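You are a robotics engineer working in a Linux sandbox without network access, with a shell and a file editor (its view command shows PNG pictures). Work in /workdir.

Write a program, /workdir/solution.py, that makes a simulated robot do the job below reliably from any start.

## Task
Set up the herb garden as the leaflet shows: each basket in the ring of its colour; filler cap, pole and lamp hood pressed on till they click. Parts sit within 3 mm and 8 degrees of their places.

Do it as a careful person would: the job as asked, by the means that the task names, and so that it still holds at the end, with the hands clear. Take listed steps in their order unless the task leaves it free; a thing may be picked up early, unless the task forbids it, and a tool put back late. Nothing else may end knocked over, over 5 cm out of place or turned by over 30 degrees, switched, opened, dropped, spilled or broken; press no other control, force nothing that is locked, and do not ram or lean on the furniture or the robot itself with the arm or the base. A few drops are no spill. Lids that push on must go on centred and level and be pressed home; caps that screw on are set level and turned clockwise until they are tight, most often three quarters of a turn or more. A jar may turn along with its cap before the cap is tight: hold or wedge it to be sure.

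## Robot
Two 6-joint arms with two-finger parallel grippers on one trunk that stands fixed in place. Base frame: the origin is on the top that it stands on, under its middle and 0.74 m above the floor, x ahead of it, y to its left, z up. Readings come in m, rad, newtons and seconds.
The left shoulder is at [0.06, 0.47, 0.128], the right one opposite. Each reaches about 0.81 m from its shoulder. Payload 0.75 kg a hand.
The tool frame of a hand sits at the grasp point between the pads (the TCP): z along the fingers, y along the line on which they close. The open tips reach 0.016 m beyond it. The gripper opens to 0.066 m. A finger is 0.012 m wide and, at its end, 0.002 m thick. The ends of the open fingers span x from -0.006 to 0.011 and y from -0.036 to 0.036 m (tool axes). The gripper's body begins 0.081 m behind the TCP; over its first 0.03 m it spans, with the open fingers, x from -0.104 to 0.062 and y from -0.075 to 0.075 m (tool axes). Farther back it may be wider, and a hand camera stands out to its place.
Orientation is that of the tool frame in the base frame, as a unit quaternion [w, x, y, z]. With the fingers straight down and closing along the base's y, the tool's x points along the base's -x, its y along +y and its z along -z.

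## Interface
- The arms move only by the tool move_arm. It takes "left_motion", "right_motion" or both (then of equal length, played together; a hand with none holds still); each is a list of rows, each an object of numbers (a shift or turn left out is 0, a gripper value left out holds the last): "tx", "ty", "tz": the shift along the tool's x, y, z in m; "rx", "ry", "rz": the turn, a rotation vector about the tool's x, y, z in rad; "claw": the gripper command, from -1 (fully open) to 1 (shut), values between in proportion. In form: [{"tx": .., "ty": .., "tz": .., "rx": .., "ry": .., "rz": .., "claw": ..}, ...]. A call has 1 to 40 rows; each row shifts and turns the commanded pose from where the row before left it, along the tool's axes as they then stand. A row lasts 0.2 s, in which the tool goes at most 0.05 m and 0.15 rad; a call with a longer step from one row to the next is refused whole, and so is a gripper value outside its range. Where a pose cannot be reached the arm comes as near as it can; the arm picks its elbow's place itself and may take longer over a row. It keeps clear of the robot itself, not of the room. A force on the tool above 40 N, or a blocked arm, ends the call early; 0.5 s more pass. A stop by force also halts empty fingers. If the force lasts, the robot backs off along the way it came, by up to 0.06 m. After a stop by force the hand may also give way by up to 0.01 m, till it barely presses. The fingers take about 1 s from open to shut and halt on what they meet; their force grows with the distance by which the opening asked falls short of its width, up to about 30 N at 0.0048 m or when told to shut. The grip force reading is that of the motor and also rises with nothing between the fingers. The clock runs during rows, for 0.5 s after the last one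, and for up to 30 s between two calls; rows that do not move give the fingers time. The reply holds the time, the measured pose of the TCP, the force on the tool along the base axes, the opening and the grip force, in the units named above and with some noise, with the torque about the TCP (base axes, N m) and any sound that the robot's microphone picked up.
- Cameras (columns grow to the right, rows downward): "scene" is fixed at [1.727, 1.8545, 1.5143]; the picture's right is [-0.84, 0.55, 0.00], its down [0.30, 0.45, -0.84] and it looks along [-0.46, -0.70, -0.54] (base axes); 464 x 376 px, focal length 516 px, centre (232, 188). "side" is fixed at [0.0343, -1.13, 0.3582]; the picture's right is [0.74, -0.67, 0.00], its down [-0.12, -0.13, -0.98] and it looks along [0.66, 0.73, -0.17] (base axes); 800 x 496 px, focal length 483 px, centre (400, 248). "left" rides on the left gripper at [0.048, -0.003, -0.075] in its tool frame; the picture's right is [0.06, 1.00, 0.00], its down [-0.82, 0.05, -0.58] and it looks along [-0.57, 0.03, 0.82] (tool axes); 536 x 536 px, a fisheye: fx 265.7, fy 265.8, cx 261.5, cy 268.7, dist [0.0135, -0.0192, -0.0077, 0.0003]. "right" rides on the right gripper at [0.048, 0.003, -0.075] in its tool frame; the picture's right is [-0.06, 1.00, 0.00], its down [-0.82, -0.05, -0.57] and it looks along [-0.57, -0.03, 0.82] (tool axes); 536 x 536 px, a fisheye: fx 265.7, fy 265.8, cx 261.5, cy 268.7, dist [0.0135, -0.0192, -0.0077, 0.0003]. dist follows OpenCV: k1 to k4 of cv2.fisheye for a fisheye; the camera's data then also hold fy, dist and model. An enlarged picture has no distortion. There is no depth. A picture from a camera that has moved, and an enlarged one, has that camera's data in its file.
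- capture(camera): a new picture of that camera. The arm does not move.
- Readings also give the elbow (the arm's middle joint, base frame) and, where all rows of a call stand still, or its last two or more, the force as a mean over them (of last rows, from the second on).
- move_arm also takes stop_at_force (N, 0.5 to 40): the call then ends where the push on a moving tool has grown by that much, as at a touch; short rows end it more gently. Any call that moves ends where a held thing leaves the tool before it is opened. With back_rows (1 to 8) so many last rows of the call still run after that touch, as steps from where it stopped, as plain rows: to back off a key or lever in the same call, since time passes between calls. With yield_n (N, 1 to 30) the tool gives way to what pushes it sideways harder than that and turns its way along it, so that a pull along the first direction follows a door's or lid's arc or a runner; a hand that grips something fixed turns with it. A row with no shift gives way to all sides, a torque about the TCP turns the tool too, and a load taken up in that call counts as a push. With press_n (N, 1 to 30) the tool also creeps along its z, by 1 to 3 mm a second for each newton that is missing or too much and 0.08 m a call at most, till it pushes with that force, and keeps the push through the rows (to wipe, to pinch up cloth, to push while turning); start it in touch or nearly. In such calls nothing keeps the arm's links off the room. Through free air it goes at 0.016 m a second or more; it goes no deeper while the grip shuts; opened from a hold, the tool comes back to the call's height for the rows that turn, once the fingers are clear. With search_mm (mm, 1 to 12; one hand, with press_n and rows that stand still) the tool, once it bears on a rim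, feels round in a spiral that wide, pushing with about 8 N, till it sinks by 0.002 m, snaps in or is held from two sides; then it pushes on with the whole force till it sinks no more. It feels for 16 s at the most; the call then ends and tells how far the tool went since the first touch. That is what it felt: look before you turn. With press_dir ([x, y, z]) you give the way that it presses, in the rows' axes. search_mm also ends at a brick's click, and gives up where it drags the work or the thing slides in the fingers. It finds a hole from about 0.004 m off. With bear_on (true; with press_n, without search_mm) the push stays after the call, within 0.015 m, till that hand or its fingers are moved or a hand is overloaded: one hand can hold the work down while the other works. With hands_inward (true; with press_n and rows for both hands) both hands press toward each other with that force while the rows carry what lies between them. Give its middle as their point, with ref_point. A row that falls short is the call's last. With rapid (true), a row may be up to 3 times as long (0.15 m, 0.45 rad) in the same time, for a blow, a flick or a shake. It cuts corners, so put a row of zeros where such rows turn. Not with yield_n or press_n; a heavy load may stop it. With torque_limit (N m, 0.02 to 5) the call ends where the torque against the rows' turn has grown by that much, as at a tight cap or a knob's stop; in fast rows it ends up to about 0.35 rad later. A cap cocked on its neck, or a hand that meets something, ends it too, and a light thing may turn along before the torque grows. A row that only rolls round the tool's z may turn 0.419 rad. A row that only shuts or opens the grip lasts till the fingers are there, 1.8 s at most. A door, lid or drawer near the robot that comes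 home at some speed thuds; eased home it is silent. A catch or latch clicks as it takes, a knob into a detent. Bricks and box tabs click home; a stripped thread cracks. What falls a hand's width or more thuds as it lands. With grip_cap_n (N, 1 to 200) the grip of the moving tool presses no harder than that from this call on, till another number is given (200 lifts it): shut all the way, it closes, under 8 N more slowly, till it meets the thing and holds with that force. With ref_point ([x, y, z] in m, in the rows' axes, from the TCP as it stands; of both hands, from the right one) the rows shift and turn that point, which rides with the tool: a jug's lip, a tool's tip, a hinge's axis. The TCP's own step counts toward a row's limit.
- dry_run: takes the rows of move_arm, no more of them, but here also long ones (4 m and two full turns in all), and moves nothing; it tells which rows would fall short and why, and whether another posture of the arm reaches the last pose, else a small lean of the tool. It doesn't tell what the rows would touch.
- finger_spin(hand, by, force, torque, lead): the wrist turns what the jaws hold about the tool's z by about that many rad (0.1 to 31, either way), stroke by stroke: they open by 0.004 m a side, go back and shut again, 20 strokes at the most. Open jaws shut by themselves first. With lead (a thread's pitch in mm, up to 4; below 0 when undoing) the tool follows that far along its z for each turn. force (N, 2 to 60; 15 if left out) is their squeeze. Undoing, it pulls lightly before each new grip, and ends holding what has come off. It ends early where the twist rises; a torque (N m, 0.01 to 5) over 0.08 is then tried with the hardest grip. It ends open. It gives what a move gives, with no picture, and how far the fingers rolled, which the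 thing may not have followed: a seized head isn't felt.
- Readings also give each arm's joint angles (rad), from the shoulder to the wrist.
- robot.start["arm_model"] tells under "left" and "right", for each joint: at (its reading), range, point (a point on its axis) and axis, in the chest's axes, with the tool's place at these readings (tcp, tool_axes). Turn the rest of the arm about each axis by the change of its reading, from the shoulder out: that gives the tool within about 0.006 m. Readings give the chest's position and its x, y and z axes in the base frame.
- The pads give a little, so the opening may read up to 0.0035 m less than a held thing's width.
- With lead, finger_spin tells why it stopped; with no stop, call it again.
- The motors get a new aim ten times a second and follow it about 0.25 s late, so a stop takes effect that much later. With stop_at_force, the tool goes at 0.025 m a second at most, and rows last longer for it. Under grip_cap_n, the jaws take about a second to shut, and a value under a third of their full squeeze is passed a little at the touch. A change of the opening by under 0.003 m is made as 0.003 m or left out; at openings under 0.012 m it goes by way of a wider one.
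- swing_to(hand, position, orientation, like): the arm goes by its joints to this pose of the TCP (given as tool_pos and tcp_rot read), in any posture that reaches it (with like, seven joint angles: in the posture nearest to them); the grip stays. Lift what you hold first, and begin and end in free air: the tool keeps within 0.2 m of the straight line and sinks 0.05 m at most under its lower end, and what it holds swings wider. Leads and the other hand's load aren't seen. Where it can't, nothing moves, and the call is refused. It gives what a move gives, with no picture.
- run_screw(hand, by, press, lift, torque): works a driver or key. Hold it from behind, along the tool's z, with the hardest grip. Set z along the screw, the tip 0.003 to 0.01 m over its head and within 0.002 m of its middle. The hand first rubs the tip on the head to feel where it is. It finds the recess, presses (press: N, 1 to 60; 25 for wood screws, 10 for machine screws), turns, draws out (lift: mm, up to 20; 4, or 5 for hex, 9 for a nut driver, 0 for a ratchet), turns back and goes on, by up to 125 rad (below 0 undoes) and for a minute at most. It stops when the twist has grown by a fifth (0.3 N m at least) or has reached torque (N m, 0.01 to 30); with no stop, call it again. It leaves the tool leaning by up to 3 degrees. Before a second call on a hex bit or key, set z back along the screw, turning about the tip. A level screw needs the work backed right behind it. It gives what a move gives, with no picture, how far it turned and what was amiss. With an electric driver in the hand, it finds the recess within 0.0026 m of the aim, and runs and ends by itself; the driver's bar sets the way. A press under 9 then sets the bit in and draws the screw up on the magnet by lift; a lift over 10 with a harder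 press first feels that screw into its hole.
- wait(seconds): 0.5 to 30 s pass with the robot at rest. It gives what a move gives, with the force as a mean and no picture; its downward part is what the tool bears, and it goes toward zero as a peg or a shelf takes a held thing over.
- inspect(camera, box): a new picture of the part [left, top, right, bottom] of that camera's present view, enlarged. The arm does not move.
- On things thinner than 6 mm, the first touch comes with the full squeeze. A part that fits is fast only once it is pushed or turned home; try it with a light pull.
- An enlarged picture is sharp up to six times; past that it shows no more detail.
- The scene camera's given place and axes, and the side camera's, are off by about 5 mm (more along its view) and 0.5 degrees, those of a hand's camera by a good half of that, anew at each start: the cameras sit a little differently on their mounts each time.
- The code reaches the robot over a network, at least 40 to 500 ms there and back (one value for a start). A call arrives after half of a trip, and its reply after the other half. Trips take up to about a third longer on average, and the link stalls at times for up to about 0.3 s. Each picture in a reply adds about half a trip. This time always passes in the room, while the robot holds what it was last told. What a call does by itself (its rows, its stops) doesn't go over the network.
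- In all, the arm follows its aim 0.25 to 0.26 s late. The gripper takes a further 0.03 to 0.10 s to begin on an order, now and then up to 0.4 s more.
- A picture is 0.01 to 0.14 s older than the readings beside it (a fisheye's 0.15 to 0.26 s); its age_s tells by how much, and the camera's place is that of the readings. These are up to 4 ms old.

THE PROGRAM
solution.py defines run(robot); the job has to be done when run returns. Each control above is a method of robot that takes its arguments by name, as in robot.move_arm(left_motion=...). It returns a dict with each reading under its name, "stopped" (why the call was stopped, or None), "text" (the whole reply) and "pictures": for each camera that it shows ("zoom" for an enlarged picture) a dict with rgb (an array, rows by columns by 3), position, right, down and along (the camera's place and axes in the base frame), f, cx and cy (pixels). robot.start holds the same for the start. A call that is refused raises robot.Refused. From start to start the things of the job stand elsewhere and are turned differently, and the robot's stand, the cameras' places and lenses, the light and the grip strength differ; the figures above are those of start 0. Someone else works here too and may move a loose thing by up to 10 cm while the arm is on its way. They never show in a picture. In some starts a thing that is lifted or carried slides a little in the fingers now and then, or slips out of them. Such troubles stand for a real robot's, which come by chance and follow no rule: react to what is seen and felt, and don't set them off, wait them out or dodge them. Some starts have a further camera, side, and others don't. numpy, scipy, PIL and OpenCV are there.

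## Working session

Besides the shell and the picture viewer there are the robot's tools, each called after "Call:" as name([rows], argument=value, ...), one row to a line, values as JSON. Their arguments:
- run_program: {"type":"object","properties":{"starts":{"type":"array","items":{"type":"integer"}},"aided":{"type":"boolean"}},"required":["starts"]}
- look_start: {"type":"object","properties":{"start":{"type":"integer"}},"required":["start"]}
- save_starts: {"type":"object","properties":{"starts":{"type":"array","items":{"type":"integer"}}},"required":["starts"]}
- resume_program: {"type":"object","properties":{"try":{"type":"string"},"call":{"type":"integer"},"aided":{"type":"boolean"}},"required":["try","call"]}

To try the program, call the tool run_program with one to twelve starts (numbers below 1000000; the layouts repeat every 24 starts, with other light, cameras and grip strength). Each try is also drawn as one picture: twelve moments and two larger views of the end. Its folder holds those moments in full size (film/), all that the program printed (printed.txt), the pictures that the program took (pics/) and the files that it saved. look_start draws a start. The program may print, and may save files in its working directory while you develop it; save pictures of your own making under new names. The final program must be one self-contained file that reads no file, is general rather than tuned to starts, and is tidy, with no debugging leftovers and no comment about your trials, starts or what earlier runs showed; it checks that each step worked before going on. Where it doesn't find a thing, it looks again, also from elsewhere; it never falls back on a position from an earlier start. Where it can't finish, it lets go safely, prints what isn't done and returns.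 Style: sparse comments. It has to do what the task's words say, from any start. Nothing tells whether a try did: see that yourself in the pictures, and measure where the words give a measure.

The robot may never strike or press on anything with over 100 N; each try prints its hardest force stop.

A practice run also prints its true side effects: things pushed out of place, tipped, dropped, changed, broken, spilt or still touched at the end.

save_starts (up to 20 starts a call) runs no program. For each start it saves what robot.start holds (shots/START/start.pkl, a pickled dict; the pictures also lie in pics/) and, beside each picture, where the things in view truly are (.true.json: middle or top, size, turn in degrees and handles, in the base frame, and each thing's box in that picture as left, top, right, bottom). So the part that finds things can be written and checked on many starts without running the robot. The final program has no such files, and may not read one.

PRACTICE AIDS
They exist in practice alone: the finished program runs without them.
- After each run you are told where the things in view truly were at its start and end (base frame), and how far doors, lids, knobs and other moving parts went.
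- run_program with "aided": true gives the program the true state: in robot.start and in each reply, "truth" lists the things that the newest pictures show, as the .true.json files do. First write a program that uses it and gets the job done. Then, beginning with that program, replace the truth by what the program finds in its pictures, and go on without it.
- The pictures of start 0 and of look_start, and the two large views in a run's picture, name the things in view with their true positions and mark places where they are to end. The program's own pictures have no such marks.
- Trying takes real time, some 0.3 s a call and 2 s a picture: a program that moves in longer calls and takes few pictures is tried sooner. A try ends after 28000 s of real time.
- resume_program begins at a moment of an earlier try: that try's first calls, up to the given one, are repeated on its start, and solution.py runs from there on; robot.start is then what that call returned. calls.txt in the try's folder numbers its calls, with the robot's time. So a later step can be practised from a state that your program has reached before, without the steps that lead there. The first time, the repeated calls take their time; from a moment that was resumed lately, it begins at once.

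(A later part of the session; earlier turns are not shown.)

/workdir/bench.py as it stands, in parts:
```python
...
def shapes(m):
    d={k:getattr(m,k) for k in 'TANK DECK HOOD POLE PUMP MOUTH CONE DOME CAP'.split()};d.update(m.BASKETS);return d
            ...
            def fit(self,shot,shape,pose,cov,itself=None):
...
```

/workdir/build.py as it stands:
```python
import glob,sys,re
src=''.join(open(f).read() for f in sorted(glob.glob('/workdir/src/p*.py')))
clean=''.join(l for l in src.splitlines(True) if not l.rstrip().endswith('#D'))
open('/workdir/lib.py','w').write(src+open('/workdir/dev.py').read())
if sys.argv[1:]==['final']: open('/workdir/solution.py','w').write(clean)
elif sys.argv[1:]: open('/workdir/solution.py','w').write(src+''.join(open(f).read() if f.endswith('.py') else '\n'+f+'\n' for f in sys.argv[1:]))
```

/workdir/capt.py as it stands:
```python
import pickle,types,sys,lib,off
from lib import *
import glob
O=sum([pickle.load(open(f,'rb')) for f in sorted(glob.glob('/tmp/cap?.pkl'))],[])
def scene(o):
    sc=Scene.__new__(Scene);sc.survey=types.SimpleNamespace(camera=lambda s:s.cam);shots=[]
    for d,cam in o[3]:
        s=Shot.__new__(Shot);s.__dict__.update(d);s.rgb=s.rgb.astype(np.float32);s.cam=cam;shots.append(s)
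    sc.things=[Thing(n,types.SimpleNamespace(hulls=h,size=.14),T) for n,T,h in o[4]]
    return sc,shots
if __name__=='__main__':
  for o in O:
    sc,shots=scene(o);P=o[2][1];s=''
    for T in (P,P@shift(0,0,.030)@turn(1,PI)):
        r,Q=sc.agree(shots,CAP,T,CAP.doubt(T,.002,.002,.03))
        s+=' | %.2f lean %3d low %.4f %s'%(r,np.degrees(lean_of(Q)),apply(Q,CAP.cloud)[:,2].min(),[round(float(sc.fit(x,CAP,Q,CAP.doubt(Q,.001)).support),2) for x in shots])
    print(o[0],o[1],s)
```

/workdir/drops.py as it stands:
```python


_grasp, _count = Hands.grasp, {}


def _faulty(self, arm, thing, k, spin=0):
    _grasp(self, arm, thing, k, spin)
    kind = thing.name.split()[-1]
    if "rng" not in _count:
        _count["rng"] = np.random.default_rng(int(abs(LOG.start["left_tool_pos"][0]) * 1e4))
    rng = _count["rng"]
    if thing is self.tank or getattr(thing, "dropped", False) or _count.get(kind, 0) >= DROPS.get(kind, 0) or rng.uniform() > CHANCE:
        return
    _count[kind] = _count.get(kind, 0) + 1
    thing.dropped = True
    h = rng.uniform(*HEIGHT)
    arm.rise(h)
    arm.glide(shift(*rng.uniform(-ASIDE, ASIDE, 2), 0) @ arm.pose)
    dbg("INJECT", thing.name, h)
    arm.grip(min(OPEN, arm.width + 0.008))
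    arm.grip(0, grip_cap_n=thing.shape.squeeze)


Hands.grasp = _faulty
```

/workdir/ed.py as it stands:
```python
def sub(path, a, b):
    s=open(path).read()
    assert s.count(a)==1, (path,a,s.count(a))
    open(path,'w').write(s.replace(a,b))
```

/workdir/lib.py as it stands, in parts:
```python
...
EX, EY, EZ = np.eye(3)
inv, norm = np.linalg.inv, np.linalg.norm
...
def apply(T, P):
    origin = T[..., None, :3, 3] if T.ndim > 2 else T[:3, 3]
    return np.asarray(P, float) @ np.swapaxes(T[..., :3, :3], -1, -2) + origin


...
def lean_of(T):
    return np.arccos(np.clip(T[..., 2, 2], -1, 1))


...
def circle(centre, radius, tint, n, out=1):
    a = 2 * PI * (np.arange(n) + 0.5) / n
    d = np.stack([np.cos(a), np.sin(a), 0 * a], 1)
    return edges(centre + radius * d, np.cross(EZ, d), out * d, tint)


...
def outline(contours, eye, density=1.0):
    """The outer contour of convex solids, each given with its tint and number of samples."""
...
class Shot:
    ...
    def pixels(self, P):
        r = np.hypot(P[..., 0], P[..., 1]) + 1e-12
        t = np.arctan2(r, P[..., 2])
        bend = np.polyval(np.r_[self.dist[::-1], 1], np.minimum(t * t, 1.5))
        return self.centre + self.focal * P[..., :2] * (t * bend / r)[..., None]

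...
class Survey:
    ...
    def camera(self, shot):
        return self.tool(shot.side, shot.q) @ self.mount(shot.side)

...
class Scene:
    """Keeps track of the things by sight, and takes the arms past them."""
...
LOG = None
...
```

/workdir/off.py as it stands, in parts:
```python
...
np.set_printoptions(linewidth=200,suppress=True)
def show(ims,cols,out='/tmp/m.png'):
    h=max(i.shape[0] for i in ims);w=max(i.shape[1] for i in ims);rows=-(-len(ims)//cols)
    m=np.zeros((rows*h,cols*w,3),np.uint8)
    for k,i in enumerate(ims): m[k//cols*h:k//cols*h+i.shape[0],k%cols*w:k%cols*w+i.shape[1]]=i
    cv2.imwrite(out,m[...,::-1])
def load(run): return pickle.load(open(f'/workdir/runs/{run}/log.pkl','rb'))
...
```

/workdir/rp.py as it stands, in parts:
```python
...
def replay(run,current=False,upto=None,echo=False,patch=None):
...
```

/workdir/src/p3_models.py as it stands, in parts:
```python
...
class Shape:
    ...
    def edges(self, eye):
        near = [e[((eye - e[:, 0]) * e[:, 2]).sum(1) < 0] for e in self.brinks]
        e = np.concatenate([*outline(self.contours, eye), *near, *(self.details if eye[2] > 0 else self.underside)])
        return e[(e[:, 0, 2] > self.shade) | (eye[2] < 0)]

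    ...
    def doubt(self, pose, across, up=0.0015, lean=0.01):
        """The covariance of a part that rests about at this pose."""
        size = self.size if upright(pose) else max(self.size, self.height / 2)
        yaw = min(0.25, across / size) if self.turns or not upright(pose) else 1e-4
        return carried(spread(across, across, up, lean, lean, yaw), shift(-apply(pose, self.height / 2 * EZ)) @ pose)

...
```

```bash
cd /workdir && python3 build.py dev.py drops.py 'DROPS, CHANCE, HEIGHT, ASIDE = dict(cap=1, pole=1, basket=2, pump=1, hood=1), 0.85, (0.035, 0.05), 0.006' && cp solution.py old/021.py && python3 -c "
import ast;ast.parse(open('solution.py').read())" && awk 'length>120 && !/#D$/ {print FILENAME": "FNR}' src/*.py
```

```text
(no output)
```

Call:
run_program(starts=[58,59,60,61,63,64], aided=true)

```text
start 58: the program ran to its end; ended at 1726 s after 1058 calls; force stops 0; side effects: none; picture: runs/021_start58/film.png
truly, at the start (base frame, m): herb garden tank middle [0.515, 0.109, 0.038], turned 88.0 degrees; water pump middle [0.543, 0.471, 0.025], turned 88.0 degrees; grow deck middle [0.405, -0.225, 0.018], turned 90.0 degrees; green seed basket middle [0.61, -0.225, 0.026], turned 90.0 degrees; peat cone middle [0.633, -0.262, 0.029], turned 104.0 degrees; sprouting dome middle [0.614, 0.324, 0.021], turned 88.0 degrees; yellow seed basket middle [0.535, -0.283, 0.026], turned 90.0 degrees; peat cone middle [0.61, -0.167, 0.029], turned 90.0 degrees; sprouting dome middle [0.616, 0.399, 0.021], turned 88.0 degrees; red seed basket middle [0.61, -0.341, 0.026], turned 90.0 degrees; peat cone middle [0.556, -0.332, 0.029], turned 175.0 degrees; sprouting dome middle [0.618, 0.474, 0.021], turned 88.0 degrees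; purple seed basket middle [0.61, -0.109, 0.026], turned 90.0 degrees; peat cone middle [0.511, -0.232, 0.029], turned -73.0 degrees; sprouting dome middle [0.539, 0.326, 0.021], turned 88.0 degrees; blue seed basket middle [0.535, -0.167, 0.026], turned 90.0 degrees
truly, at the end (base frame, m): herb garden tank middle [0.434, 0.154, 0.038], turned -1.0 degrees; water pump middle [0.433, 0.14, 0.025], turned -1.0 degrees; grow deck middle [0.435, 0.14, 0.081], turned -1.0 degrees; green seed basket middle [0.345, 0.114, 0.067], turned 161.0 degrees; peat cone middle [0.48, 0.169, 0.073], turned 125.0 degrees; sprouting dome middle [0.39, 0.172, 0.096], turned 8.0 degrees; yellow seed basket middle [0.435, 0.111, 0.067], turned -164.0 degrees; peat cone middle [0.39, 0.172, 0.073], turned 115.0 degrees; sprouting dome middle [0.346, 0.113, 0.096], turned 43.0 degrees; red seed basket middle [0.525, 0.11, 0.067], turned -89.0 degrees; peat cone middle [0.436, 0.111, 0.073], turned -162.0 degrees; sprouting dome middle [0.48, 0.17, 0.096], turned 73.0 degrees; purple seed basket middle [0.39, 0.172, 0.067], turned 174.0 degrees; peat cone middle [0.345, 0.113, 0.073], turned -37.0 degrees; sprouting dome middle [0.435, 0.112, 0.096], turned 69.0 degrees; blue seed basket middle [0.481, 0.17, 0.067], turned -179.0 degrees
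Trying again: the pump has slipped.
Trying again: the blue basket has slipped.
Trying again: the red basket has slipped.
Trying again: the filler cap has slipped.
Trying again: the pole has slipped.
Trying again: the lamp hood has slipped.
The herb garden is set up; filler cap, pole and lamp hood have clicked.
cpu 93 calls 1059

start 59: the program ran to its end; ended at 868 s after 504 calls; force stops 0; side effects: herb thyme on the floor; picture: runs/021_start59/film.png
truly, at the start (base frame, m): herb garden tank middle [0.475, 0.072, 0.038], turned 171.0 degrees; water pump middle [0.499, 0.486, 0.025], turned -162.0 degrees; grow deck middle [0.412, -0.217, 0.018], turned 90.0 degrees; green seed basket middle [0.617, -0.217, 0.026], turned 90.0 degrees; peat cone middle [0.617, -0.275, 0.029], turned 90.0 degrees; sprouting dome middle [0.604, 0.323, 0.021], turned 90.0 degrees; yellow seed basket middle [0.542, -0.275, 0.026], turned 90.0 degrees; peat cone middle [0.617, -0.159, 0.029], turned 90.0 degrees; sprouting dome middle [0.604, 0.398, 0.021], turned 90.0 degrees; red seed basket middle [0.617, -0.333, 0.026], turned 90.0 degrees; peat cone middle [0.542, -0.333, 0.029], turned 90.0 degrees; sprouting dome middle [0.603, 0.473, 0.021], turned 90.0 degrees; purple seed basket middle [0.617, -0.101, 0.026], turned 90.0 degrees; peat cone middle [0.542, -0.217, 0.029], turned 90.0 degrees; sprouting dome middle [0.529, 0.322, 0.021], turned 90.0 degrees; blue seed basket middle [0.542, -0.159, 0.026], turned 90.0 degrees
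truly, at the end (base frame, m): herb garden tank middle [0.45, 0.035, 0.038], turned 3.0 degrees; water pump middle [0.45, 0.021, 0.025], turned 3.0 degrees; grow deck middle [0.45, 0.021, 0.081], turned 3.0 degrees; green seed basket middle [0.617, -0.217, 0.026], turned 90.0 degrees; peat cone middle [0.617, -0.275, 0.029], turned 90.0 degrees; sprouting dome middle [0.604, 0.323, 0.021], turned 90.0 degrees; yellow seed basket middle [0.542, -0.275, 0.026], turned 90.0 degrees; peat cone middle [0.617, -0.159, 0.029], turned 90.0 degrees; sprouting dome middle [0.604, 0.398, 0.021], turned 90.0 degrees; red seed basket middle [0.688, -0.309, -0.724], turned 91.0 degrees; peat cone middle [0.542, -0.333, 0.029], turned 90.0 degrees; sprouting dome middle [0.603, 0.473, 0.021], turned 90.0 degrees; purple seed basket middle [0.617, -0.101, 0.026], turned 90.0 degrees; peat cone middle [0.542, -0.217, 0.029], turned 90.0 degrees; sprouting dome middle [0.529, 0.322, 0.021], turned 90.0 degrees; blue seed basket middle [0.587, -0.143, 0.026], turned 123.0 degrees
Trying again: the pump has slipped.
Trying again: the blue basket has slipped.
Trying again: the red basket has slipped.
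Stopped: the red basket is not to be seen. Not done: baskets, cones, domes, filler cap, pole, lamp hood.
cpu 147 calls 505

start 60: the program ran to its end; ended at 1024 s after 668 calls; force stops 0; side effects: none; picture: runs/021_start60/film.png
truly, at the start (base frame, m): herb garden tank middle [0.526, 0.122, 0.038], turned -9.0 degrees; water pump middle [0.522, 0.456, 0.025], turned 93.0 degrees; grow deck middle [0.398, -0.235, 0.018], turned 94.0 degrees; green seed basket middle [0.603, -0.22, 0.026], turned 94.0 degrees; peat cone middle [0.59, -0.292, 0.029], turned 131.0 degrees; sprouting dome middle [0.606, 0.316, 0.021], turned 93.0 degrees; yellow seed basket middle [0.532, -0.284, 0.026], turned 94.0 degrees; peat cone middle [0.599, -0.163, 0.029], turned 94.0 degrees; sprouting dome middle [0.601, 0.391, 0.021], turned 93.0 degrees; red seed basket middle [0.611, -0.336, 0.026], turned 94.0 degrees; peat cone middle [0.536, -0.341, 0.029], turned 94.0 degrees; sprouting dome middle [0.585, 0.467, 0.021], turned 69.0 degrees; purple seed basket middle [0.595, -0.105, 0.026], turned 94.0 degrees; peat cone middle [0.528, -0.226, 0.029], turned 94.0 degrees; sprouting dome middle [0.531, 0.311, 0.021], turned 93.0 degrees; blue seed basket middle [0.524, -0.168, 0.026], turned 94.0 degrees
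truly, at the end (base frame, m): herb garden tank middle [0.447, 0.027, 0.038], turned 0.0 degrees; water pump middle [0.447, 0.013, 0.025], turned 1.0 degrees; grow deck middle [0.446, 0.014, 0.081], turned 0.0 degrees; green seed basket middle [0.357, -0.014, 0.067], turned 138.0 degrees; peat cone middle [0.589, -0.292, 0.029], turned 131.0 degrees; sprouting dome middle [0.606, 0.316, 0.021], turned 93.0 degrees; yellow seed basket middle [0.446, -0.014, 0.067], turned 89.0 degrees; peat cone middle [0.599, -0.163, 0.029], turned 94.0 degrees; sprouting dome middle [0.601, 0.391, 0.021], turned 93.0 degrees; red seed basket middle [0.537, -0.015, 0.067], turned -132.0 degrees; peat cone middle [0.536, -0.341, 0.029], turned 94.0 degrees; sprouting dome middle [0.585, 0.467, 0.021], turned 69.0 degrees; purple seed basket middle [0.401, 0.043, 0.067], turned 163.0 degrees; peat cone middle [0.528, -0.226, 0.029], turned 94.0 degrees; sprouting dome middle [0.531, 0.311, 0.021], turned 93.0 degrees; blue seed basket middle [0.576, -0.463, 0.016], turned 132.0 degrees
Trying again: the pump has slipped.
Trying again: the blue basket has slipped.
Trying again: the red basket has slipped.
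Trying again: the blue basket is not where it was.
Stopped: the blue basket is not to be seen. Not done: baskets, cones, domes, filler cap, pole, lamp hood.
cpu 112 calls 669

start 61: the program ran to its end; ended at 1166 s after 758 calls; force stops 0; side effects: none; picture: runs/021_start61/film.png
truly, at the start (base frame, m): herb garden tank middle [0.519, 0.099, 0.038], turned 145.0 degrees; water pump middle [0.56, 0.473, 0.025], turned 66.0 degrees; grow deck middle [0.411, -0.225, 0.018], turned 90.0 degrees; green seed basket middle [0.616, -0.225, 0.026], turned 90.0 degrees; peat cone middle [0.616, -0.283, 0.029], turned 90.0 degrees; sprouting dome middle [0.606, 0.305, 0.021], turned 19.0 degrees; yellow seed basket middle [0.541, -0.283, 0.026], turned 90.0 degrees; peat cone middle [0.616, -0.167, 0.029], turned 90.0 degrees; sprouting dome middle [0.575, 0.37, 0.021], turned 96.0 degrees; red seed basket middle [0.616, -0.341, 0.026], turned 90.0 degrees; peat cone middle [0.541, -0.341, 0.029], turned 90.0 degrees; sprouting dome middle [0.618, 0.448, 0.021], turned 82.0 degrees; purple seed basket middle [0.616, -0.109, 0.026], turned 90.0 degrees; peat cone middle [0.506, -0.234, 0.029], turned 36.0 degrees; sprouting dome middle [0.524, 0.309, 0.021], turned 82.0 degrees; blue seed basket middle [0.541, -0.167, 0.026], turned 90.0 degrees
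truly, at the end (base frame, m): herb garden tank middle [0.461, 0.035, 0.038], turned 2.0 degrees; water pump middle [0.461, 0.021, 0.025], turned -177.0 degrees; grow deck middle [0.462, 0.022, 0.081], turned 2.0 degrees; green seed basket middle [0.372, -0.011, 0.067], turned 92.0 degrees; peat cone middle [0.616, -0.283, 0.029], turned 90.0 degrees; sprouting dome middle [0.606, 0.305, 0.021], turned 19.0 degrees; yellow seed basket middle [0.462, -0.007, 0.067], turned 172.0 degrees; peat cone middle [0.616, -0.167, 0.029], turned 90.0 degrees; sprouting dome middle [0.575, 0.37, 0.021], turned 96.0 degrees; red seed basket middle [0.58, -0.442, 0.016], turned 136.0 degrees; peat cone middle [0.541, -0.341, 0.029], turned 90.0 degrees; sprouting dome middle [0.618, 0.448, 0.021], turned 82.0 degrees; purple seed basket middle [0.416, 0.049, 0.067], turned 178.0 degrees; peat cone middle [0.506, -0.234, 0.029], turned 36.0 degrees; sprouting dome middle [0.524, 0.309, 0.021], turned 82.0 degrees; blue seed basket middle [0.505, 0.054, 0.067], turned 97.0 degrees
Trying again: the tank is not where it was.
Trying again: the pump has slipped.
Trying again: the left arm was stopped: stopped in row 4 (left hand): the held thing left the tool; the commanded pose is now the measured one.
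Trying again: the blue basket has slipped.
Trying again: the red basket has slipped.
Trying again: the red basket is not where it was.
Stopped: the red basket is not to be seen. Not done: baskets, cones, domes, filler cap, pole, lamp hood.
cpu 176 calls 759

start 63: the program ran to its end; ended at 1218 s after 728 calls; force stops 0; side effects: none; picture: runs/021_start63/film.png
truly, at the start (base frame, m): herb garden tank middle [0.514, 0.101, 0.038], turned 96.0 degrees; water pump middle [0.484, 0.47, 0.025], turned -139.0 degrees; grow deck middle [0.415, -0.221, 0.018], turned 91.0 degrees; green seed basket middle [0.62, -0.216, 0.026], turned 91.0 degrees; peat cone middle [0.621, -0.274, 0.029], turned 91.0 degrees; sprouting dome middle [0.592, 0.303, 0.021], turned 91.0 degrees; yellow seed basket middle [0.546, -0.276, 0.026], turned 91.0 degrees; peat cone middle [0.619, -0.158, 0.029], turned 91.0 degrees; sprouting dome middle [0.591, 0.378, 0.021], turned 91.0 degrees; red seed basket middle [0.623, -0.332, 0.026], turned 91.0 degrees; peat cone middle [0.548, -0.334, 0.029], turned 91.0 degrees; sprouting dome middle [0.59, 0.453, 0.021], turned 91.0 degrees; purple seed basket middle [0.645, -0.082, 0.026], turned 18.0 degrees; peat cone middle [0.545, -0.218, 0.029], turned 91.0 degrees; sprouting dome middle [0.528, 0.305, 0.021], turned -162.0 degrees; blue seed basket middle [0.544, -0.16, 0.026], turned 91.0 degrees
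truly, at the end (base frame, m): herb garden tank middle [0.453, 0.046, 0.038], turned 2.0 degrees; water pump middle [0.453, 0.032, 0.025], turned -178.0 degrees; grow deck middle [0.453, 0.033, 0.081], turned 2.0 degrees; green seed basket middle [0.364, 0.001, 0.067], turned 90.0 degrees; peat cone middle [0.621, -0.274, 0.029], turned 91.0 degrees; sprouting dome middle [0.592, 0.303, 0.021], turned 91.0 degrees; yellow seed basket middle [0.454, 0.005, 0.067], turned -144.0 degrees; peat cone middle [0.619, -0.158, 0.029], turned 91.0 degrees; sprouting dome middle [0.591, 0.378, 0.021], turned 91.0 degrees; red seed basket middle [0.562, -0.435, 0.016], turned -50.0 degrees; peat cone middle [0.548, -0.334, 0.029], turned 91.0 degrees; sprouting dome middle [0.59, 0.453, 0.021], turned 91.0 degrees; purple seed basket middle [0.407, 0.062, 0.067], turned 44.0 degrees; peat cone middle [0.545, -0.218, 0.029], turned 91.0 degrees; sprouting dome middle [0.528, 0.305, 0.021], turned -162.0 degrees; blue seed basket middle [0.497, 0.064, 0.067], turned -148.0 degrees
Trying again: the pump has slipped.
Trying again: the blue basket has slipped.
Trying again: the red basket has slipped.
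Trying again: the red basket is not where it was.
Stopped: the red basket is not to be seen. Not done: baskets, cones, domes, filler cap, pole, lamp hood.
cpu 167 calls 729

start 64: the program ran to its end; ended at 1129 s after 602 calls; force stops 0; side effects: none; picture: runs/021_start64/film.png
truly, at the start (base frame, m): herb garden tank middle [0.473, 0.118, 0.038], turned 99.0 degrees; water pump middle [0.5, 0.469, 0.025], turned 151.0 degrees; grow deck middle [0.401, -0.22, 0.018], turned 89.0 degrees; green seed basket middle [0.606, -0.224, 0.026], turned 89.0 degrees; peat cone middle [0.605, -0.282, 0.029], turned 89.0 degrees; sprouting dome middle [0.588, 0.331, 0.021], turned -3.0 degrees; yellow seed basket middle [0.53, -0.28, 0.026], turned 89.0 degrees; peat cone middle [0.553, -0.232, 0.029], turned 93.0 degrees; sprouting dome middle [0.599, 0.406, 0.021], turned 91.0 degrees; red seed basket middle [0.603, -0.34, 0.026], turned 89.0 degrees; peat cone middle [0.55, -0.329, 0.029], turned -58.0 degrees; sprouting dome middle [0.579, 0.483, 0.021], turned -167.0 degrees; purple seed basket middle [0.638, -0.105, 0.026], turned 8.0 degrees; peat cone middle [0.5, -0.214, 0.029], turned -177.0 degrees; sprouting dome middle [0.525, 0.329, 0.021], turned 91.0 degrees; blue seed basket middle [0.498, -0.148, 0.026], turned -177.0 degrees
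truly, at the end (base frame, m): herb garden tank middle [0.456, 0.034, 0.038], turned 1.0 degrees; water pump middle [0.456, 0.021, 0.025], turned -179.0 degrees; grow deck middle [0.456, 0.021, 0.081], turned 1.0 degrees; green seed basket middle [0.606, -0.224, 0.026], turned 89.0 degrees; peat cone middle [0.605, -0.282, 0.029], turned 89.0 degrees; sprouting dome middle [0.588, 0.331, 0.021], turned -3.0 degrees; yellow seed basket middle [0.53, -0.28, 0.026], turned 89.0 degrees; peat cone middle [0.553, -0.232, 0.029], turned 93.0 degrees; sprouting dome middle [0.599, 0.406, 0.021], turned 91.0 degrees; red seed basket middle [0.603, -0.353, 0.028], turned 88.0 degrees; peat cone middle [0.55, -0.329, 0.029], turned -58.0 degrees; sprouting dome middle [0.579, 0.483, 0.021], turned -167.0 degrees; purple seed basket middle [0.638, -0.105, 0.026], turned 8.0 degrees; peat cone middle [0.5, -0.214, 0.029], turned -177.0 degrees; sprouting dome middle [0.525, 0.329, 0.021], turned 91.0 degrees; blue seed basket middle [0.501, 0.053, 0.067], turned -125.0 degrees
Trying again: the pump has slipped.
Trying again: the blue basket has slipped.
Trying again: the red basket has slipped.
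Stopped: the red basket is not to be seen. Not done: baskets, cones, domes, filler cap, pole, lamp hood.
cpu 159 calls 603
```

```bash
cd /workdir && export OMP_NUM_THREADS=1; for s in 60 61 63; do echo == $s; grep -v "trim\|travel\|choose" runs/021_start$s/dbg.txt | sed -n '/RESTAGE/,$p' | grep "RESTAGE\|carry\|basket \|holds\|CANDIDATE\|CLOSER\|found" | cut -c1-120 | tail -n +2 | head -22 | tail -15; done; echo == 64;  grep -v "trim\|travel\|choose" runs/021_start64/dbg.txt | sed -n '/INJECT red/,$p' | cut -c1-100 | head -8
```

```text
== 60
 439   holds [-1.1 -0.1 -0.4] 0.00412 0
 441 RESTAGE blue basket 0.0107 102 1.29
 441 carry right blue basket [ 0.5564 -0.4736  0.02  ] 1.57 grip 13 to [ 0.4309 -0.498   0.01  ]
 447   fit blue basket 0.286 1 [-0.1 -3.8 -3.8 41.2 -0.9 -0.1]
 447 SETBACK the blue basket is not where it was
 459   found 0.844 [ 0.5602 -0.4769  0.0111] 51.8 1.22
 459   found 0.706 [ 0.5592 -0.4771  0.0148] 49.2 1.35
 459 SEEK blue basket [ 0.584 -0.446  0.   ] 3
 471 CLOSER 0.543 3
 471 CANDIDATE True [ 0.5621 -0.4767  0.011   1.2046  0.9385]
 483 CLOSER 0 3
 483 CANDIDATE True [ 0.5592 -0.4771  0.0148  1.3485  0.8584]
 495   found 0.75 [ 0.5594 -0.4771  0.0129] 42 1.34
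 495 SEEK blue basket [ 0.584 -0.446  0.   ] 2
 507 CLOSER 0 3
== 61
 504   fit red basket 1 0.791 [ 0.1 -0.  -0.   0.4 -0.9  0.2]
 509   fit red basket 0.943 0.791 [-0.  -0.  -0.  -1.3  1.7  0.5]
 509   holds [-0.5 -0.1 -0.8] 0.0107 0
 511 RESTAGE red basket 0.0101 102 1.29
 511 carry right red basket [ 0.5564 -0.4536  0.02  ] 1.57 grip 13 to [ 0.4309 -0.458   0.01  ]
 517   fit red basket 0.296 1 [  0.4  -7.   -6.8 -17.   -0.6   0.1]
 517 SETBACK the red basket is not where it was
 529   found 0.788 [ 0.5612 -0.4611  0.0103] 39 1.25
 529 SEEK red basket [ 0.584 -0.426  0.   ] 2
 541 CLOSER 0.538 3
 541 CANDIDATE True [ 0.563  -0.4613  0.0097  1.2252  0.7081]
 553   found 0.84 [ 0.5615 -0.4615  0.0096] 49.7 1.32
 553   found 0.826 [ 0.5614 -0.4617  0.0101] 49.7 1.32
 553 SEEK red basket [ 0.584 -0.426  0.   ] 3
 565 CLOSER 0 3
== 63
 478   holds [ 0.1  0.2 -0.2] 0.0124 0
 480 RESTAGE red basket 0.0101 102 1.29
 480 carry right red basket [ 0.5564 -0.4536  0.02  ] 1.57 grip 13 to [ 0.4309 -0.458   0.01  ]
 485   fit red basket 0.304 1 [  0.6   1.5   0.7 -41.    0.4   0.1]
 485 SETBACK the red basket is not where it was
 497   found 0.739 [ 0.5534 -0.4504  0.0102] 54.7 1.26
 497 SEEK red basket [ 0.584 -0.426  0.   ] 2
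 509 CLOSER 0 3
 509 CANDIDATE True [ 0.5534 -0.4504  0.0102  1.2573  0.9542]
 521   found 0.909 [ 0.5544 -0.4498  0.0081] 42.2 1.33
 521 SEEK red basket [ 0.584 -0.426  0.   ] 2
 533 CLOSER 0 3
 533 CANDIDATE True [ 0.5544 -0.4498  0.0081  1.3306  0.7368]
 545   found 0.878 [ 0.5533 -0.4518  0.0096] 43.8 1.32
 545   found 0.818 [ 0.5541 -0.4509  0.0093] 36.8 1.36
== 64
 307 INJECT red basket 0.0451
 309 SETBACK the red basket has slipped
 325   found 0.849 [ 0.6003 -0.3324  0.0273] -87.5 1.48
 325   found 0.849 [ 0.6009 -0.3317  0.0254] -99.8 1.48
 325 SEEK red basket [ 0.6004 -0.3377  0.    ] 3
 337 CLOSER 0.677 3
 337 CANDIDATE True [ 0.6009 -0.3323  0.0254  1.4693 -1.5316]
 349 CLOSER 0.676 3
```

```bash
cd /workdir && export OMP_NUM_THREADS=1 && cat > grab.py <<'EOF'
"""grab.py OUT RUN:call,call ... : saves the shots, pose and scene of the agree() calls made at those calls (last one of each)"""
import rp,sys,pickle,numpy as np,bench
out={}
for arg in sys.argv[2:]:
    run,calls=arg.split(':');calls=[int(c) for c in calls.split(',')]
    def patch(m):
        m.KEPT=None;m.print=lambda *a:None;old=m.Scene.agree;names={id(v):k for k,v in bench.shapes(m).items()}
        def agree(self,shots,shape,pose,cov):
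            r=old(self,shots,shape,pose,cov);n=len(m.LOG.log)-1
            if n in calls:
                out[run,n]=(run,n,(r[0],pose),[(dict(s.__dict__,blockers=[],rgb=s.rgb.astype(np.float16)),self.survey.camera(s)) for s in shots],[(t.name,t.pose,t.shape.hulls) for t in self.things if not t.lost],names[id(shape)])
            return r
        m.Scene.agree=agree
    rp.replay(run,upto=max(calls)+1,patch=patch)
pickle.dump(list(out.values()),open(sys.argv[1],'wb'))
EOF
(python3 grab.py /tmp/bk0.pkl 021_start60:471,507 021_start64:337 & python3 grab.py /tmp/bk1.pkl 021_start61:541,565 021_start63:533; wait)
cat > b4.py <<'EOF'
from capt import *
import bench
O=pickle.load(open('/tmp/bk0.pkl','rb'))+pickle.load(open('/tmp/bk1.pkl','rb'))
tiles=[]
for o in O:
    sc,shots=scene(o);P=o[2][1];S=bench.shapes(lib)[o[5]];s=[]
    for x in shots:
        f=sc.fit(x,S,P,S.doubt(P,.002,.002,.03));s.append('%.2f/%.2f/%d'%(f.support,f.share,f.painted))
        u,v=x.pixels(apply(inv(x.cam),apply(P,S.core)+.0*EZ)).astype(int)
        im=cv2.resize(np.pad(x.rgb,((70,70),(70,70),(0,0)))[v:v+140,u:u+140],(252,252),interpolation=cv2.INTER_CUBIC).clip(0,255).astype(np.uint8)
        for p in (x.pixels(apply(f.T,S.edges(inv(f.T)[:3,3])[:,0]))-[u-70,v-70])*1.8: cv2.circle(im,tuple(p.astype(int).tolist()),1,(255,255,255),-1)
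        tiles.append(im[::-1,::-1])
    print(o[0],o[1],s)
tiles=[tiles[i] for i in (0,1,2,6,7,8,9,10,11,15,16,17)]
cv2.imwrite('/tmp/m.png',np.vstack([np.hstack(tiles[i:i+6]) for i in range(0,12,6)])[...,::-1])
EOF
python3 b4.py
```

```text
021_start60 471 ['0.83/1.00/1', '0.39/1.00/1', '0.77/1.00/1']
021_start60 507 ['0.49/1.00/1', '0.85/1.00/1', '0.98/1.00/1']
021_start64 337 ['0.71/1.00/1', '0.94/1.00/1', '0.39/1.00/1']
021_start61 541 ['0.76/1.00/1', '0.35/1.00/1', '0.93/1.00/1']
021_start61 565 ['0.49/1.00/1', '0.74/1.00/1', '0.86/1.00/1']
021_start63 533 ['0.49/1.00/1', '0.46/1.00/1', '1.00/1.00/1']
```

View /tmp/m.png

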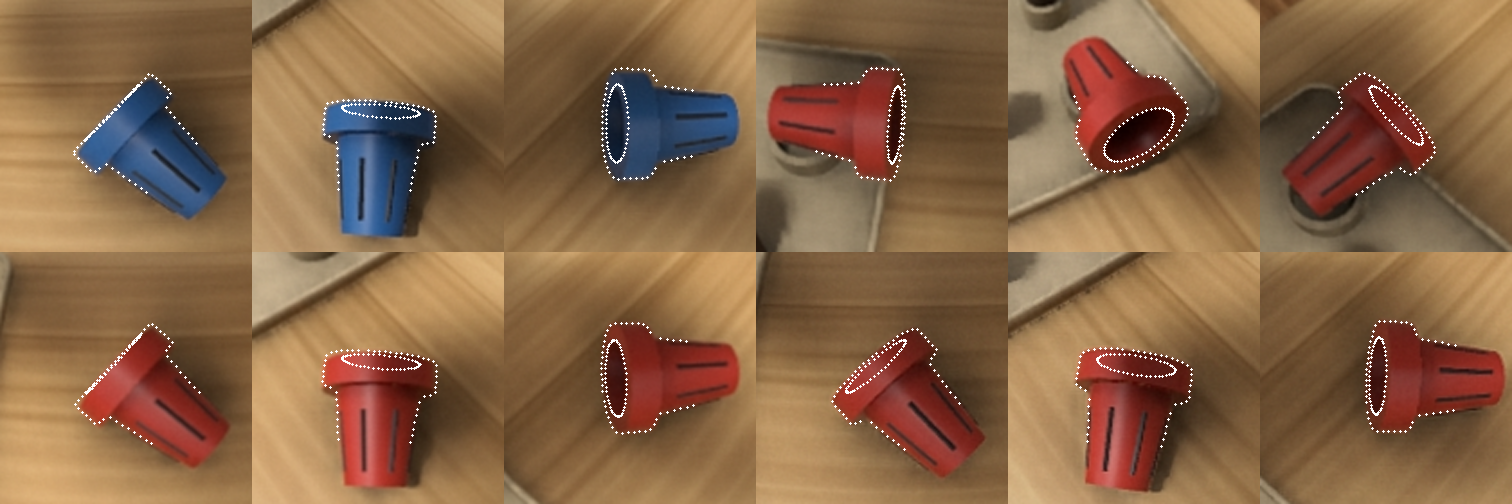

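```bash
cd /workdir && export OMP_NUM_THREADS=1 && python3 - <<'EOF'
from ed import sub
sub('src/p3_models.py','''        e = np.concatenate([*outline(self.contours, eye), *near, *(self.details if eye[2] > 0 else self.underside)])
''','''        faces = [e for e in self.details if eye[2] > e[0, 0, 2] or not self.contours]
        e = np.concatenate([*outline(self.contours, eye), *near, *(self.underside if eye[2] < 0 else ()), *faces])
''')
EOF
python3 build.py && python3 b4.py && cat > b6.py <<'EOF'
from capt import *
import bench
for o in pickle.load(open('/tmp/bk0.pkl','rb'))+pickle.load(open('/tmp/bk1.pkl','rb')):
    sc,shots=scene(o);P=o[2][1];S=bench.shapes(lib)[o[5]]
    r,Q=sc.agree(shots,S,P,S.doubt(P,.002,.002,.03));print(o[0],o[1],'%.2f'%r,apply(Q,S.core).round(4),'%.0f %.0f'%(np.degrees(lean_of(Q)),np.degrees(np.arctan2(Q[1,2],Q[0,2]))))
EOF
python3 b6.py
```

```text
021_start60 471 ['0.76/1.00/1', '0.75/1.00/1', '0.77/1.00/1']
021_start60 507 ['0.90/1.00/1', '0.85/1.00/1', '0.98/1.00/1']
021_start64 337 ['0.71/1.00/1', '0.94/1.00/1', '0.76/1.00/1']
021_start61 541 ['0.84/1.00/1', '0.71/1.00/1', '0.93/1.00/1']
021_start61 565 ['0.96/1.00/1', '0.74/1.00/1', '0.86/1.00/1']
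021_start63 533 ['0.98/1.00/1', '0.86/1.00/1', '1.00/1.00/1']
021_start60 471 0.85 [ 0.5862 -0.4511  0.0216] 76 46
021_start60 507 0.90 [ 0.5867 -0.451   0.0211] 76 46
021_start64 337 0.80 [ 0.5996 -0.3716  0.0303] 84 -92
021_start61 541 0.84 [ 0.5854 -0.4333  0.0199] 76 51
021_start61 565 0.87 [ 0.5852 -0.4329  0.0202] 76 51
021_start63 533 0.92 [ 0.5802 -0.4246  0.0187] 76 45
```

```bash
cd /workdir && python3 build.py dev.py drops.py 'DROPS, CHANCE, HEIGHT, ASIDE = dict(cap=1, pole=1, basket=2, pump=1, hood=1), 0.85, (0.035, 0.05), 0.006' && cp solution.py old/022.py
```

```text
(no output)
```

Call:
run_program(starts=[60,61,63,64,65,66], aided=true)

```text
start 60: the program ran to its end; ended at 1720 s after 1235 calls; force stops 0; side effects: none; picture: runs/022_start60/film.png
truly, at the start (base frame, m): herb garden tank middle [0.526, 0.122, 0.038], turned -9.0 degrees; water pump middle [0.522, 0.456, 0.025], turned 93.0 degrees; grow deck middle [0.398, -0.235, 0.018], turned 94.0 degrees; green seed basket middle [0.603, -0.22, 0.026], turned 94.0 degrees; peat cone middle [0.59, -0.292, 0.029], turned 131.0 degrees; sprouting dome middle [0.606, 0.316, 0.021], turned 93.0 degrees; yellow seed basket middle [0.532, -0.284, 0.026], turned 94.0 degrees; peat cone middle [0.599, -0.163, 0.029], turned 94.0 degrees; sprouting dome middle [0.601, 0.391, 0.021], turned 93.0 degrees; red seed basket middle [0.611, -0.336, 0.026], turned 94.0 degrees; peat cone middle [0.536, -0.341, 0.029], turned 94.0 degrees; sprouting dome middle [0.585, 0.467, 0.021], turned 69.0 degrees; purple seed basket middle [0.595, -0.105, 0.026], turned 94.0 degrees; peat cone middle [0.528, -0.226, 0.029], turned 94.0 degrees; sprouting dome middle [0.531,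 0.311, 0.021], turned 93.0 degrees; blue seed basket middle [0.524, -0.168, 0.026], turned 94.0 degrees
truly, at the end (base frame, m): herb garden tank middle [0.436, 0.147, 0.038], turned -1.0 degrees; water pump middle [0.436, 0.133, 0.025], turned -1.0 degrees; grow deck middle [0.436, 0.134, 0.081], turned -1.0 degrees; green seed basket middle [0.346, 0.107, 0.067], turned 149.0 degrees; peat cone middle [0.483, 0.162, 0.073], turned 155.0 degrees; sprouting dome middle [0.392, 0.165, 0.096], turned 67.0 degrees; yellow seed basket middle [0.435, 0.106, 0.067], turned 94.0 degrees; peat cone middle [0.436, 0.106, 0.073], turned 117.0 degrees; sprouting dome middle [0.345, 0.107, 0.096], turned 68.0 degrees; red seed basket middle [0.525, 0.105, 0.067], turned 5.0 degrees; peat cone middle [0.392, 0.165, 0.073], turned 135.0 degrees; sprouting dome middle [0.435, 0.105, 0.096], turned 9.0 degrees; purple seed basket middle [0.392, 0.165, 0.067], turned 157.0 degrees; peat cone middle [0.346, 0.106, 0.073], turned 118.0 degrees; sprouting dome middle [0.524, 0.104, 0.096], turned 66.0 degrees; blue seed basket middle [0.482, 0.162, 0.067], turned 130.0 degrees
Trying again: the dome is not where it was.
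Trying again: the pump has slipped.
Trying again: the blue basket has slipped.
Trying again: the red basket has slipped.
Trying again: the filler cap has slipped.
Trying again: the pole is not where it was.
Trying again: the lamp hood is not where it was.
Trying again: the lamp hood has slipped.
The herb garden is set up; filler cap, pole and lamp hood have clicked.
cpu 192 calls 1236

start 61: the program ran to its end; ended at 2201 s after 1431 calls; force stops 0; side effects: none; picture: runs/022_start61/film.png
truly, at the start (base frame, m): herb garden tank middle [0.519, 0.099, 0.038], turned 145.0 degrees; water pump middle [0.56, 0.473, 0.025], turned 66.0 degrees; grow deck middle [0.411, -0.225, 0.018], turned 90.0 degrees; green seed basket middle [0.616, -0.225, 0.026], turned 90.0 degrees; peat cone middle [0.616, -0.283, 0.029], turned 90.0 degrees; sprouting dome middle [0.606, 0.305, 0.021], turned 19.0 degrees; yellow seed basket middle [0.541, -0.283, 0.026], turned 90.0 degrees; peat cone middle [0.616, -0.167, 0.029], turned 90.0 degrees; sprouting dome middle [0.575, 0.37, 0.021], turned 96.0 degrees; red seed basket middle [0.616, -0.341, 0.026], turned 90.0 degrees; peat cone middle [0.541, -0.341, 0.029], turned 90.0 degrees; sprouting dome middle [0.618, 0.448, 0.021], turned 82.0 degrees; purple seed basket middle [0.616, -0.109, 0.026], turned 90.0 degrees; peat cone middle [0.506, -0.234, 0.029], turned 36.0 degrees; sprouting dome middle [0.524, 0.309, 0.021], turned 82.0 degrees; blue seed basket middle [0.541, -0.167, 0.026], turned 90.0 degrees
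truly, at the end (base frame, m): herb garden tank middle [0.437, 0.152, 0.038], turned -1.0 degrees; water pump middle [0.437, 0.138, 0.025], turned 179.0 degrees; grow deck middle [0.436, 0.138, 0.081], turned -1.0 degrees; green seed basket middle [0.345, 0.11, 0.067], turned 129.0 degrees; peat cone middle [0.524, 0.107, 0.073], turned 120.0 degrees; sprouting dome middle [0.391, 0.17, 0.096], turned -5.0 degrees; yellow seed basket middle [0.437, 0.111, 0.067], turned -145.0 degrees; peat cone middle [0.481, 0.168, 0.073], turned 101.0 degrees; sprouting dome middle [0.481, 0.169, 0.096], turned 60.0 degrees; red seed basket middle [0.525, 0.108, 0.067], turned 65.0 degrees; peat cone middle [0.437, 0.111, 0.073], turned 119.0 degrees; sprouting dome middle [0.345, 0.11, 0.096], turned 40.0 degrees; purple seed basket middle [0.392, 0.168, 0.067], turned -170.0 degrees; peat cone middle [0.345, 0.109, 0.073], turned 74.0 degrees; sprouting dome middle [0.438, 0.111, 0.096], turned 50.0 degrees; blue seed basket middle [0.481, 0.167, 0.067], turned -50.0 degrees
Trying again: the tank is not where it was.
Trying again: the pump has slipped.
Trying again: the blue basket has slipped.
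Trying again: the red basket has slipped.
Trying again: the red basket is not where it was.
Trying again: the blue basket is not between the fingers.
Trying again: the blue basket lies badly in the fingers.
Trying again: the filler cap has slipped.
Stopped: the filler cap is not to be seen. Not done: filler cap, pole, lamp hood.
cpu 422 calls 1432

start 63: the program ran to its end; ended at 1872 s after 1251 calls; force stops 0; side effects: none; picture: runs/022_start63/film.png
truly, at the start (base frame, m): herb garden tank middle [0.514, 0.101, 0.038], turned 96.0 degrees; water pump middle [0.484, 0.47, 0.025], turned -139.0 degrees; grow deck middle [0.415, -0.221, 0.018], turned 91.0 degrees; green seed basket middle [0.62, -0.216, 0.026], turned 91.0 degrees; peat cone middle [0.621, -0.274, 0.029], turned 91.0 degrees; sprouting dome middle [0.592, 0.303, 0.021], turned 91.0 degrees; yellow seed basket middle [0.546, -0.276, 0.026], turned 91.0 degrees; peat cone middle [0.619, -0.158, 0.029], turned 91.0 degrees; sprouting dome middle [0.591, 0.378, 0.021], turned 91.0 degrees; red seed basket middle [0.623, -0.332, 0.026], turned 91.0 degrees; peat cone middle [0.548, -0.334, 0.029], turned 91.0 degrees; sprouting dome middle [0.59, 0.453, 0.021], turned 91.0 degrees; purple seed basket middle [0.645, -0.082, 0.026], turned 18.0 degrees; peat cone middle [0.545, -0.218, 0.029], turned 91.0 degrees; sprouting dome middle [0.528, 0.305, 0.021], turned -162.0 degrees; blue seed basket middle [0.544, -0.16, 0.026], turned 91.0 degrees
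truly, at the end (base frame, m): herb garden tank middle [0.432, 0.153, 0.038], turned -1.0 degrees; water pump middle [0.432, 0.139, 0.025], turned 179.0 degrees; grow deck middle [0.432, 0.14, 0.081], turned -1.0 degrees; green seed basket middle [0.341, 0.114, 0.067], turned 148.0 degrees; peat cone middle [0.479, 0.167, 0.073], turned 116.0 degrees; sprouting dome middle [0.388, 0.17, 0.096], turned 68.0 degrees; yellow seed basket middle [0.431, 0.111, 0.067], turned 149.0 degrees; peat cone middle [0.341, 0.114, 0.073], turned 119.0 degrees; sprouting dome middle [0.342, 0.114, 0.096], turned 70.0 degrees; red seed basket middle [0.522, 0.109, 0.067], turned 120.0 degrees; peat cone middle [0.388, 0.171, 0.073], turned 130.0 degrees; sprouting dome middle [0.478, 0.167, 0.096], turned 5.0 degrees; purple seed basket middle [0.388, 0.17, 0.067], turned 42.0 degrees; peat cone middle [0.432, 0.112, 0.073], turned 104.0 degrees; sprouting dome middle [0.431, 0.112, 0.096], turned 169.0 degrees; blue seed basket middle [0.479, 0.167, 0.067], turned 82.0 degrees
Trying again: the tank is not where it was.
Trying again: the pump has slipped.
Trying again: the blue basket has slipped.
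Trying again: the red basket has slipped.
Trying again: the blue basket lies badly in the fingers.
Trying again: the filler cap has slipped.
Trying again: the pole has slipped.
Trying again: the lamp hood has slipped.
The herb garden is set up; filler cap, pole and lamp hood have clicked.
cpu 173 calls 1252

start 64: the program ran to its end; ended at 1567 s after 974 calls; force stops 0; side effects: none; picture: runs/022_start64/film.png
truly, at the start (base frame, m): herb garden tank middle [0.473, 0.118, 0.038], turned 99.0 degrees; water pump middle [0.5, 0.469, 0.025], turned 151.0 degrees; grow deck middle [0.401, -0.22, 0.018], turned 89.0 degrees; green seed basket middle [0.606, -0.224, 0.026], turned 89.0 degrees; peat cone middle [0.605, -0.282, 0.029], turned 89.0 degrees; sprouting dome middle [0.588, 0.331, 0.021], turned -3.0 degrees; yellow seed basket middle [0.53, -0.28, 0.026], turned 89.0 degrees; peat cone middle [0.553, -0.232, 0.029], turned 93.0 degrees; sprouting dome middle [0.599, 0.406, 0.021], turned 91.0 degrees; red seed basket middle [0.603, -0.34, 0.026], turned 89.0 degrees; peat cone middle [0.55, -0.329, 0.029], turned -58.0 degrees; sprouting dome middle [0.579, 0.483, 0.021], turned -167.0 degrees; purple seed basket middle [0.638, -0.105, 0.026], turned 8.0 degrees; peat cone middle [0.5, -0.214, 0.029], turned -177.0 degrees; sprouting dome middle [0.525, 0.329, 0.021], turned 91.0 degrees; blue seed basket middle [0.498, -0.148, 0.026], turned -177.0 degrees
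truly, at the end (base frame, m): herb garden tank middle [0.439, 0.15, 0.038], turned -1.0 degrees; water pump middle [0.439, 0.135, 0.025], turned -1.0 degrees; grow deck middle [0.44, 0.136, 0.081], turned -1.0 degrees; green seed basket middle [0.348, 0.109, 0.067], turned -169.0 degrees; peat cone middle [0.529, 0.107, 0.073], turned 120.0 degrees; sprouting dome middle [0.348, 0.11, 0.096], turned -31.0 degrees; peat cone middle [0.347, 0.109, 0.073], turned 113.0 degrees; sprouting dome middle [0.396, 0.165, 0.096], turned 46.0 degrees; red seed basket middle [0.529, 0.106, 0.067], turned 150.0 degrees; sprouting dome middle [0.486, 0.165, 0.096], turned 101.0 degrees; purple seed basket middle [0.396, 0.167, 0.067], turned 79.0 degrees; peat cone middle [0.439, 0.107, 0.073], turned -162.0 degrees; sprouting dome middle [0.439, 0.107, 0.096], turned 64.0 degrees; peat cone middle [0.485, 0.164, 0.073], turned -73.0 degrees; sprouting dome middle [0.529, 0.105, 0.096], turned 55.0 degrees; filler cap middle [0.55, 0.167, 0.082], turned 139.0 degrees
Trying again: the pump has slipped.
Trying again: the blue basket has slipped.
Trying again: the red basket has slipped.
Trying again: the filler cap has slipped.
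Trying again: the pole has slipped.
Stopped: there is no way to take the pole. Not done: pole, lamp hood.
cpu 149 calls 975

start 65: the program ran to its end; ended at 1572 s after 1160 calls; force stops 0; side effects: none; picture: runs/022_start65/film.png
truly, at the start (base frame, m): herb garden tank middle [0.502, 0.084, 0.038], turned 4.0 degrees; water pump middle [0.524, 0.432, 0.025], turned -159.0 degrees; grow deck middle [0.414, -0.23, 0.018], turned 93.0 degrees; green seed basket middle [0.619, -0.221, 0.026], turned 93.0 degrees; peat cone middle [0.621, -0.278, 0.029], turned 93.0 degrees; sprouting dome middle [0.624, 0.294, 0.021], turned 92.0 degrees; yellow seed basket middle [0.546, -0.282, 0.026], turned 93.0 degrees; peat cone middle [0.616, -0.163, 0.029], turned 93.0 degrees; sprouting dome middle [0.621, 0.369, 0.021], turned 92.0 degrees; red seed basket middle [0.624, -0.336, 0.026], turned 93.0 degrees; peat cone middle [0.549, -0.34, 0.029], turned 93.0 degrees; sprouting dome middle [0.618, 0.444, 0.021], turned 92.0 degrees; purple seed basket middle [0.613, -0.105, 0.026], turned 93.0 degrees; peat cone middle [0.505, -0.223, 0.029], turned -18.0 degrees; sprouting dome middle [0.549, 0.291, 0.021], turned 92.0 degrees; blue seed basket middle [0.541, -0.166, 0.026], turned 93.0 degrees
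truly, at the end (base frame, m): herb garden tank middle [0.436, 0.152, 0.038], turned 0.0 degrees; water pump middle [0.435, 0.138, 0.025], turned 0.0 degrees; grow deck middle [0.437, 0.138, 0.081], turned 0.0 degrees; green seed basket middle [0.346, 0.111, 0.067], turned 151.0 degrees; peat cone middle [0.527, 0.11, 0.073], turned 121.0 degrees; sprouting dome middle [0.393, 0.168, 0.096], turned 67.0 degrees; yellow seed basket middle [0.437, 0.11, 0.067], turned 166.0 degrees; peat cone middle [0.482, 0.168, 0.073], turned 101.0 degrees; sprouting dome middle [0.345, 0.112, 0.096], turned 73.0 degrees; red seed basket middle [0.527, 0.11, 0.067], turned 154.0 degrees; peat cone middle [0.393, 0.167, 0.073], turned 134.0 degrees; sprouting dome middle [0.483, 0.168, 0.096], turned 51.0 degrees; purple seed basket middle [0.392, 0.168, 0.067], turned 162.0 degrees; peat cone middle [0.437, 0.109, 0.073], turned 0.0 degrees; sprouting dome middle [0.527, 0.11, 0.096], turned 66.0 degrees; blue seed basket middle [0.482, 0.169, 0.067], turned -52.0 degrees
Trying again: the pump has slipped.
Trying again: the blue basket has slipped.
Trying again: the red basket has slipped.
Trying again: the filler cap has slipped.
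Trying again: the filler cap is not where it was.
Trying again: the pole has slipped.
Trying again: the lamp hood has slipped.
The herb garden is set up; filler cap, pole and lamp hood have clicked.
cpu 143 calls 1161

start 66: the program ran to its end; ended at 2406 s after 1437 calls; force stops 0; side effects: none; picture: runs/022_start66/film.png
truly, at the start (base frame, m): herb garden tank middle [0.521, 0.128, 0.038], turned -177.0 degrees; water pump middle [0.533, 0.434, 0.025], turned 94.0 degrees; grow deck middle [0.405, -0.225, 0.018], turned 90.0 degrees; green seed basket middle [0.61, -0.225, 0.026], turned 90.0 degrees; peat cone middle [0.61, -0.283, 0.029], turned 90.0 degrees; sprouting dome middle [0.65, 0.307, 0.021], turned 169.0 degrees; yellow seed basket middle [0.535, -0.283, 0.026], turned 90.0 degrees; peat cone middle [0.61, -0.167, 0.029], turned 90.0 degrees; sprouting dome middle [0.614, 0.37, 0.021], turned 94.0 degrees; red seed basket middle [0.61, -0.341, 0.026], turned 90.0 degrees; peat cone middle [0.496, -0.346, 0.029], turned 65.0 degrees; sprouting dome middle [0.608, 0.445, 0.021], turned 94.0 degrees; purple seed basket middle [0.61, -0.109, 0.026], turned 90.0 degrees; peat cone middle [0.493, -0.219, 0.029], turned -97.0 degrees; sprouting dome middle [0.544, 0.29, 0.021], turned 94.0 degrees; blue seed basket middle [0.535, -0.167, 0.026], turned 90.0 degrees
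truly, at the end (base frame, m): herb garden tank middle [0.438, 0.147, 0.038], turned -2.0 degrees; water pump middle [0.438, 0.133, 0.025], turned -2.0 degrees; grow deck middle [0.438, 0.133, 0.081], turned -2.0 degrees; green seed basket middle [0.347, 0.108, 0.067], turned 100.0 degrees; sprouting dome middle [0.395, 0.163, 0.096], turned 124.0 degrees; yellow seed basket middle [0.436, 0.104, 0.067], turned 133.0 degrees; peat cone middle [0.347, 0.108, 0.073], turned 115.0 degrees; sprouting dome middle [0.347, 0.108, 0.096], turned 10.0 degrees; red seed basket middle [0.527, 0.101, 0.067], turned 75.0 degrees; peat cone middle [0.393, 0.164, 0.073], turned 108.0 degrees; sprouting dome middle [0.527, 0.101, 0.096], turned 48.0 degrees; purple seed basket middle [0.394, 0.164, 0.067], turned 172.0 degrees; peat cone middle [0.436, 0.105, 0.073], turned -91.0 degrees; sprouting dome middle [0.484, 0.159, 0.096], turned 76.0 degrees; blue seed basket middle [0.483, 0.16, 0.067], turned 19.0 degrees; peat cone middle [0.527, 0.102, 0.073], turned -105.0 degrees
Trying again: the pump has slipped.
Trying again: the blue basket has slipped.
Trying again: the red basket has slipped.
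Trying again: the blue basket is not where it was.
Trying again: the filler cap has slipped.
Trying again: the pole has slipped.
Stopped: the pole is not to be seen. Not done: pole, lamp hood.
cpu 988 calls 1438
```

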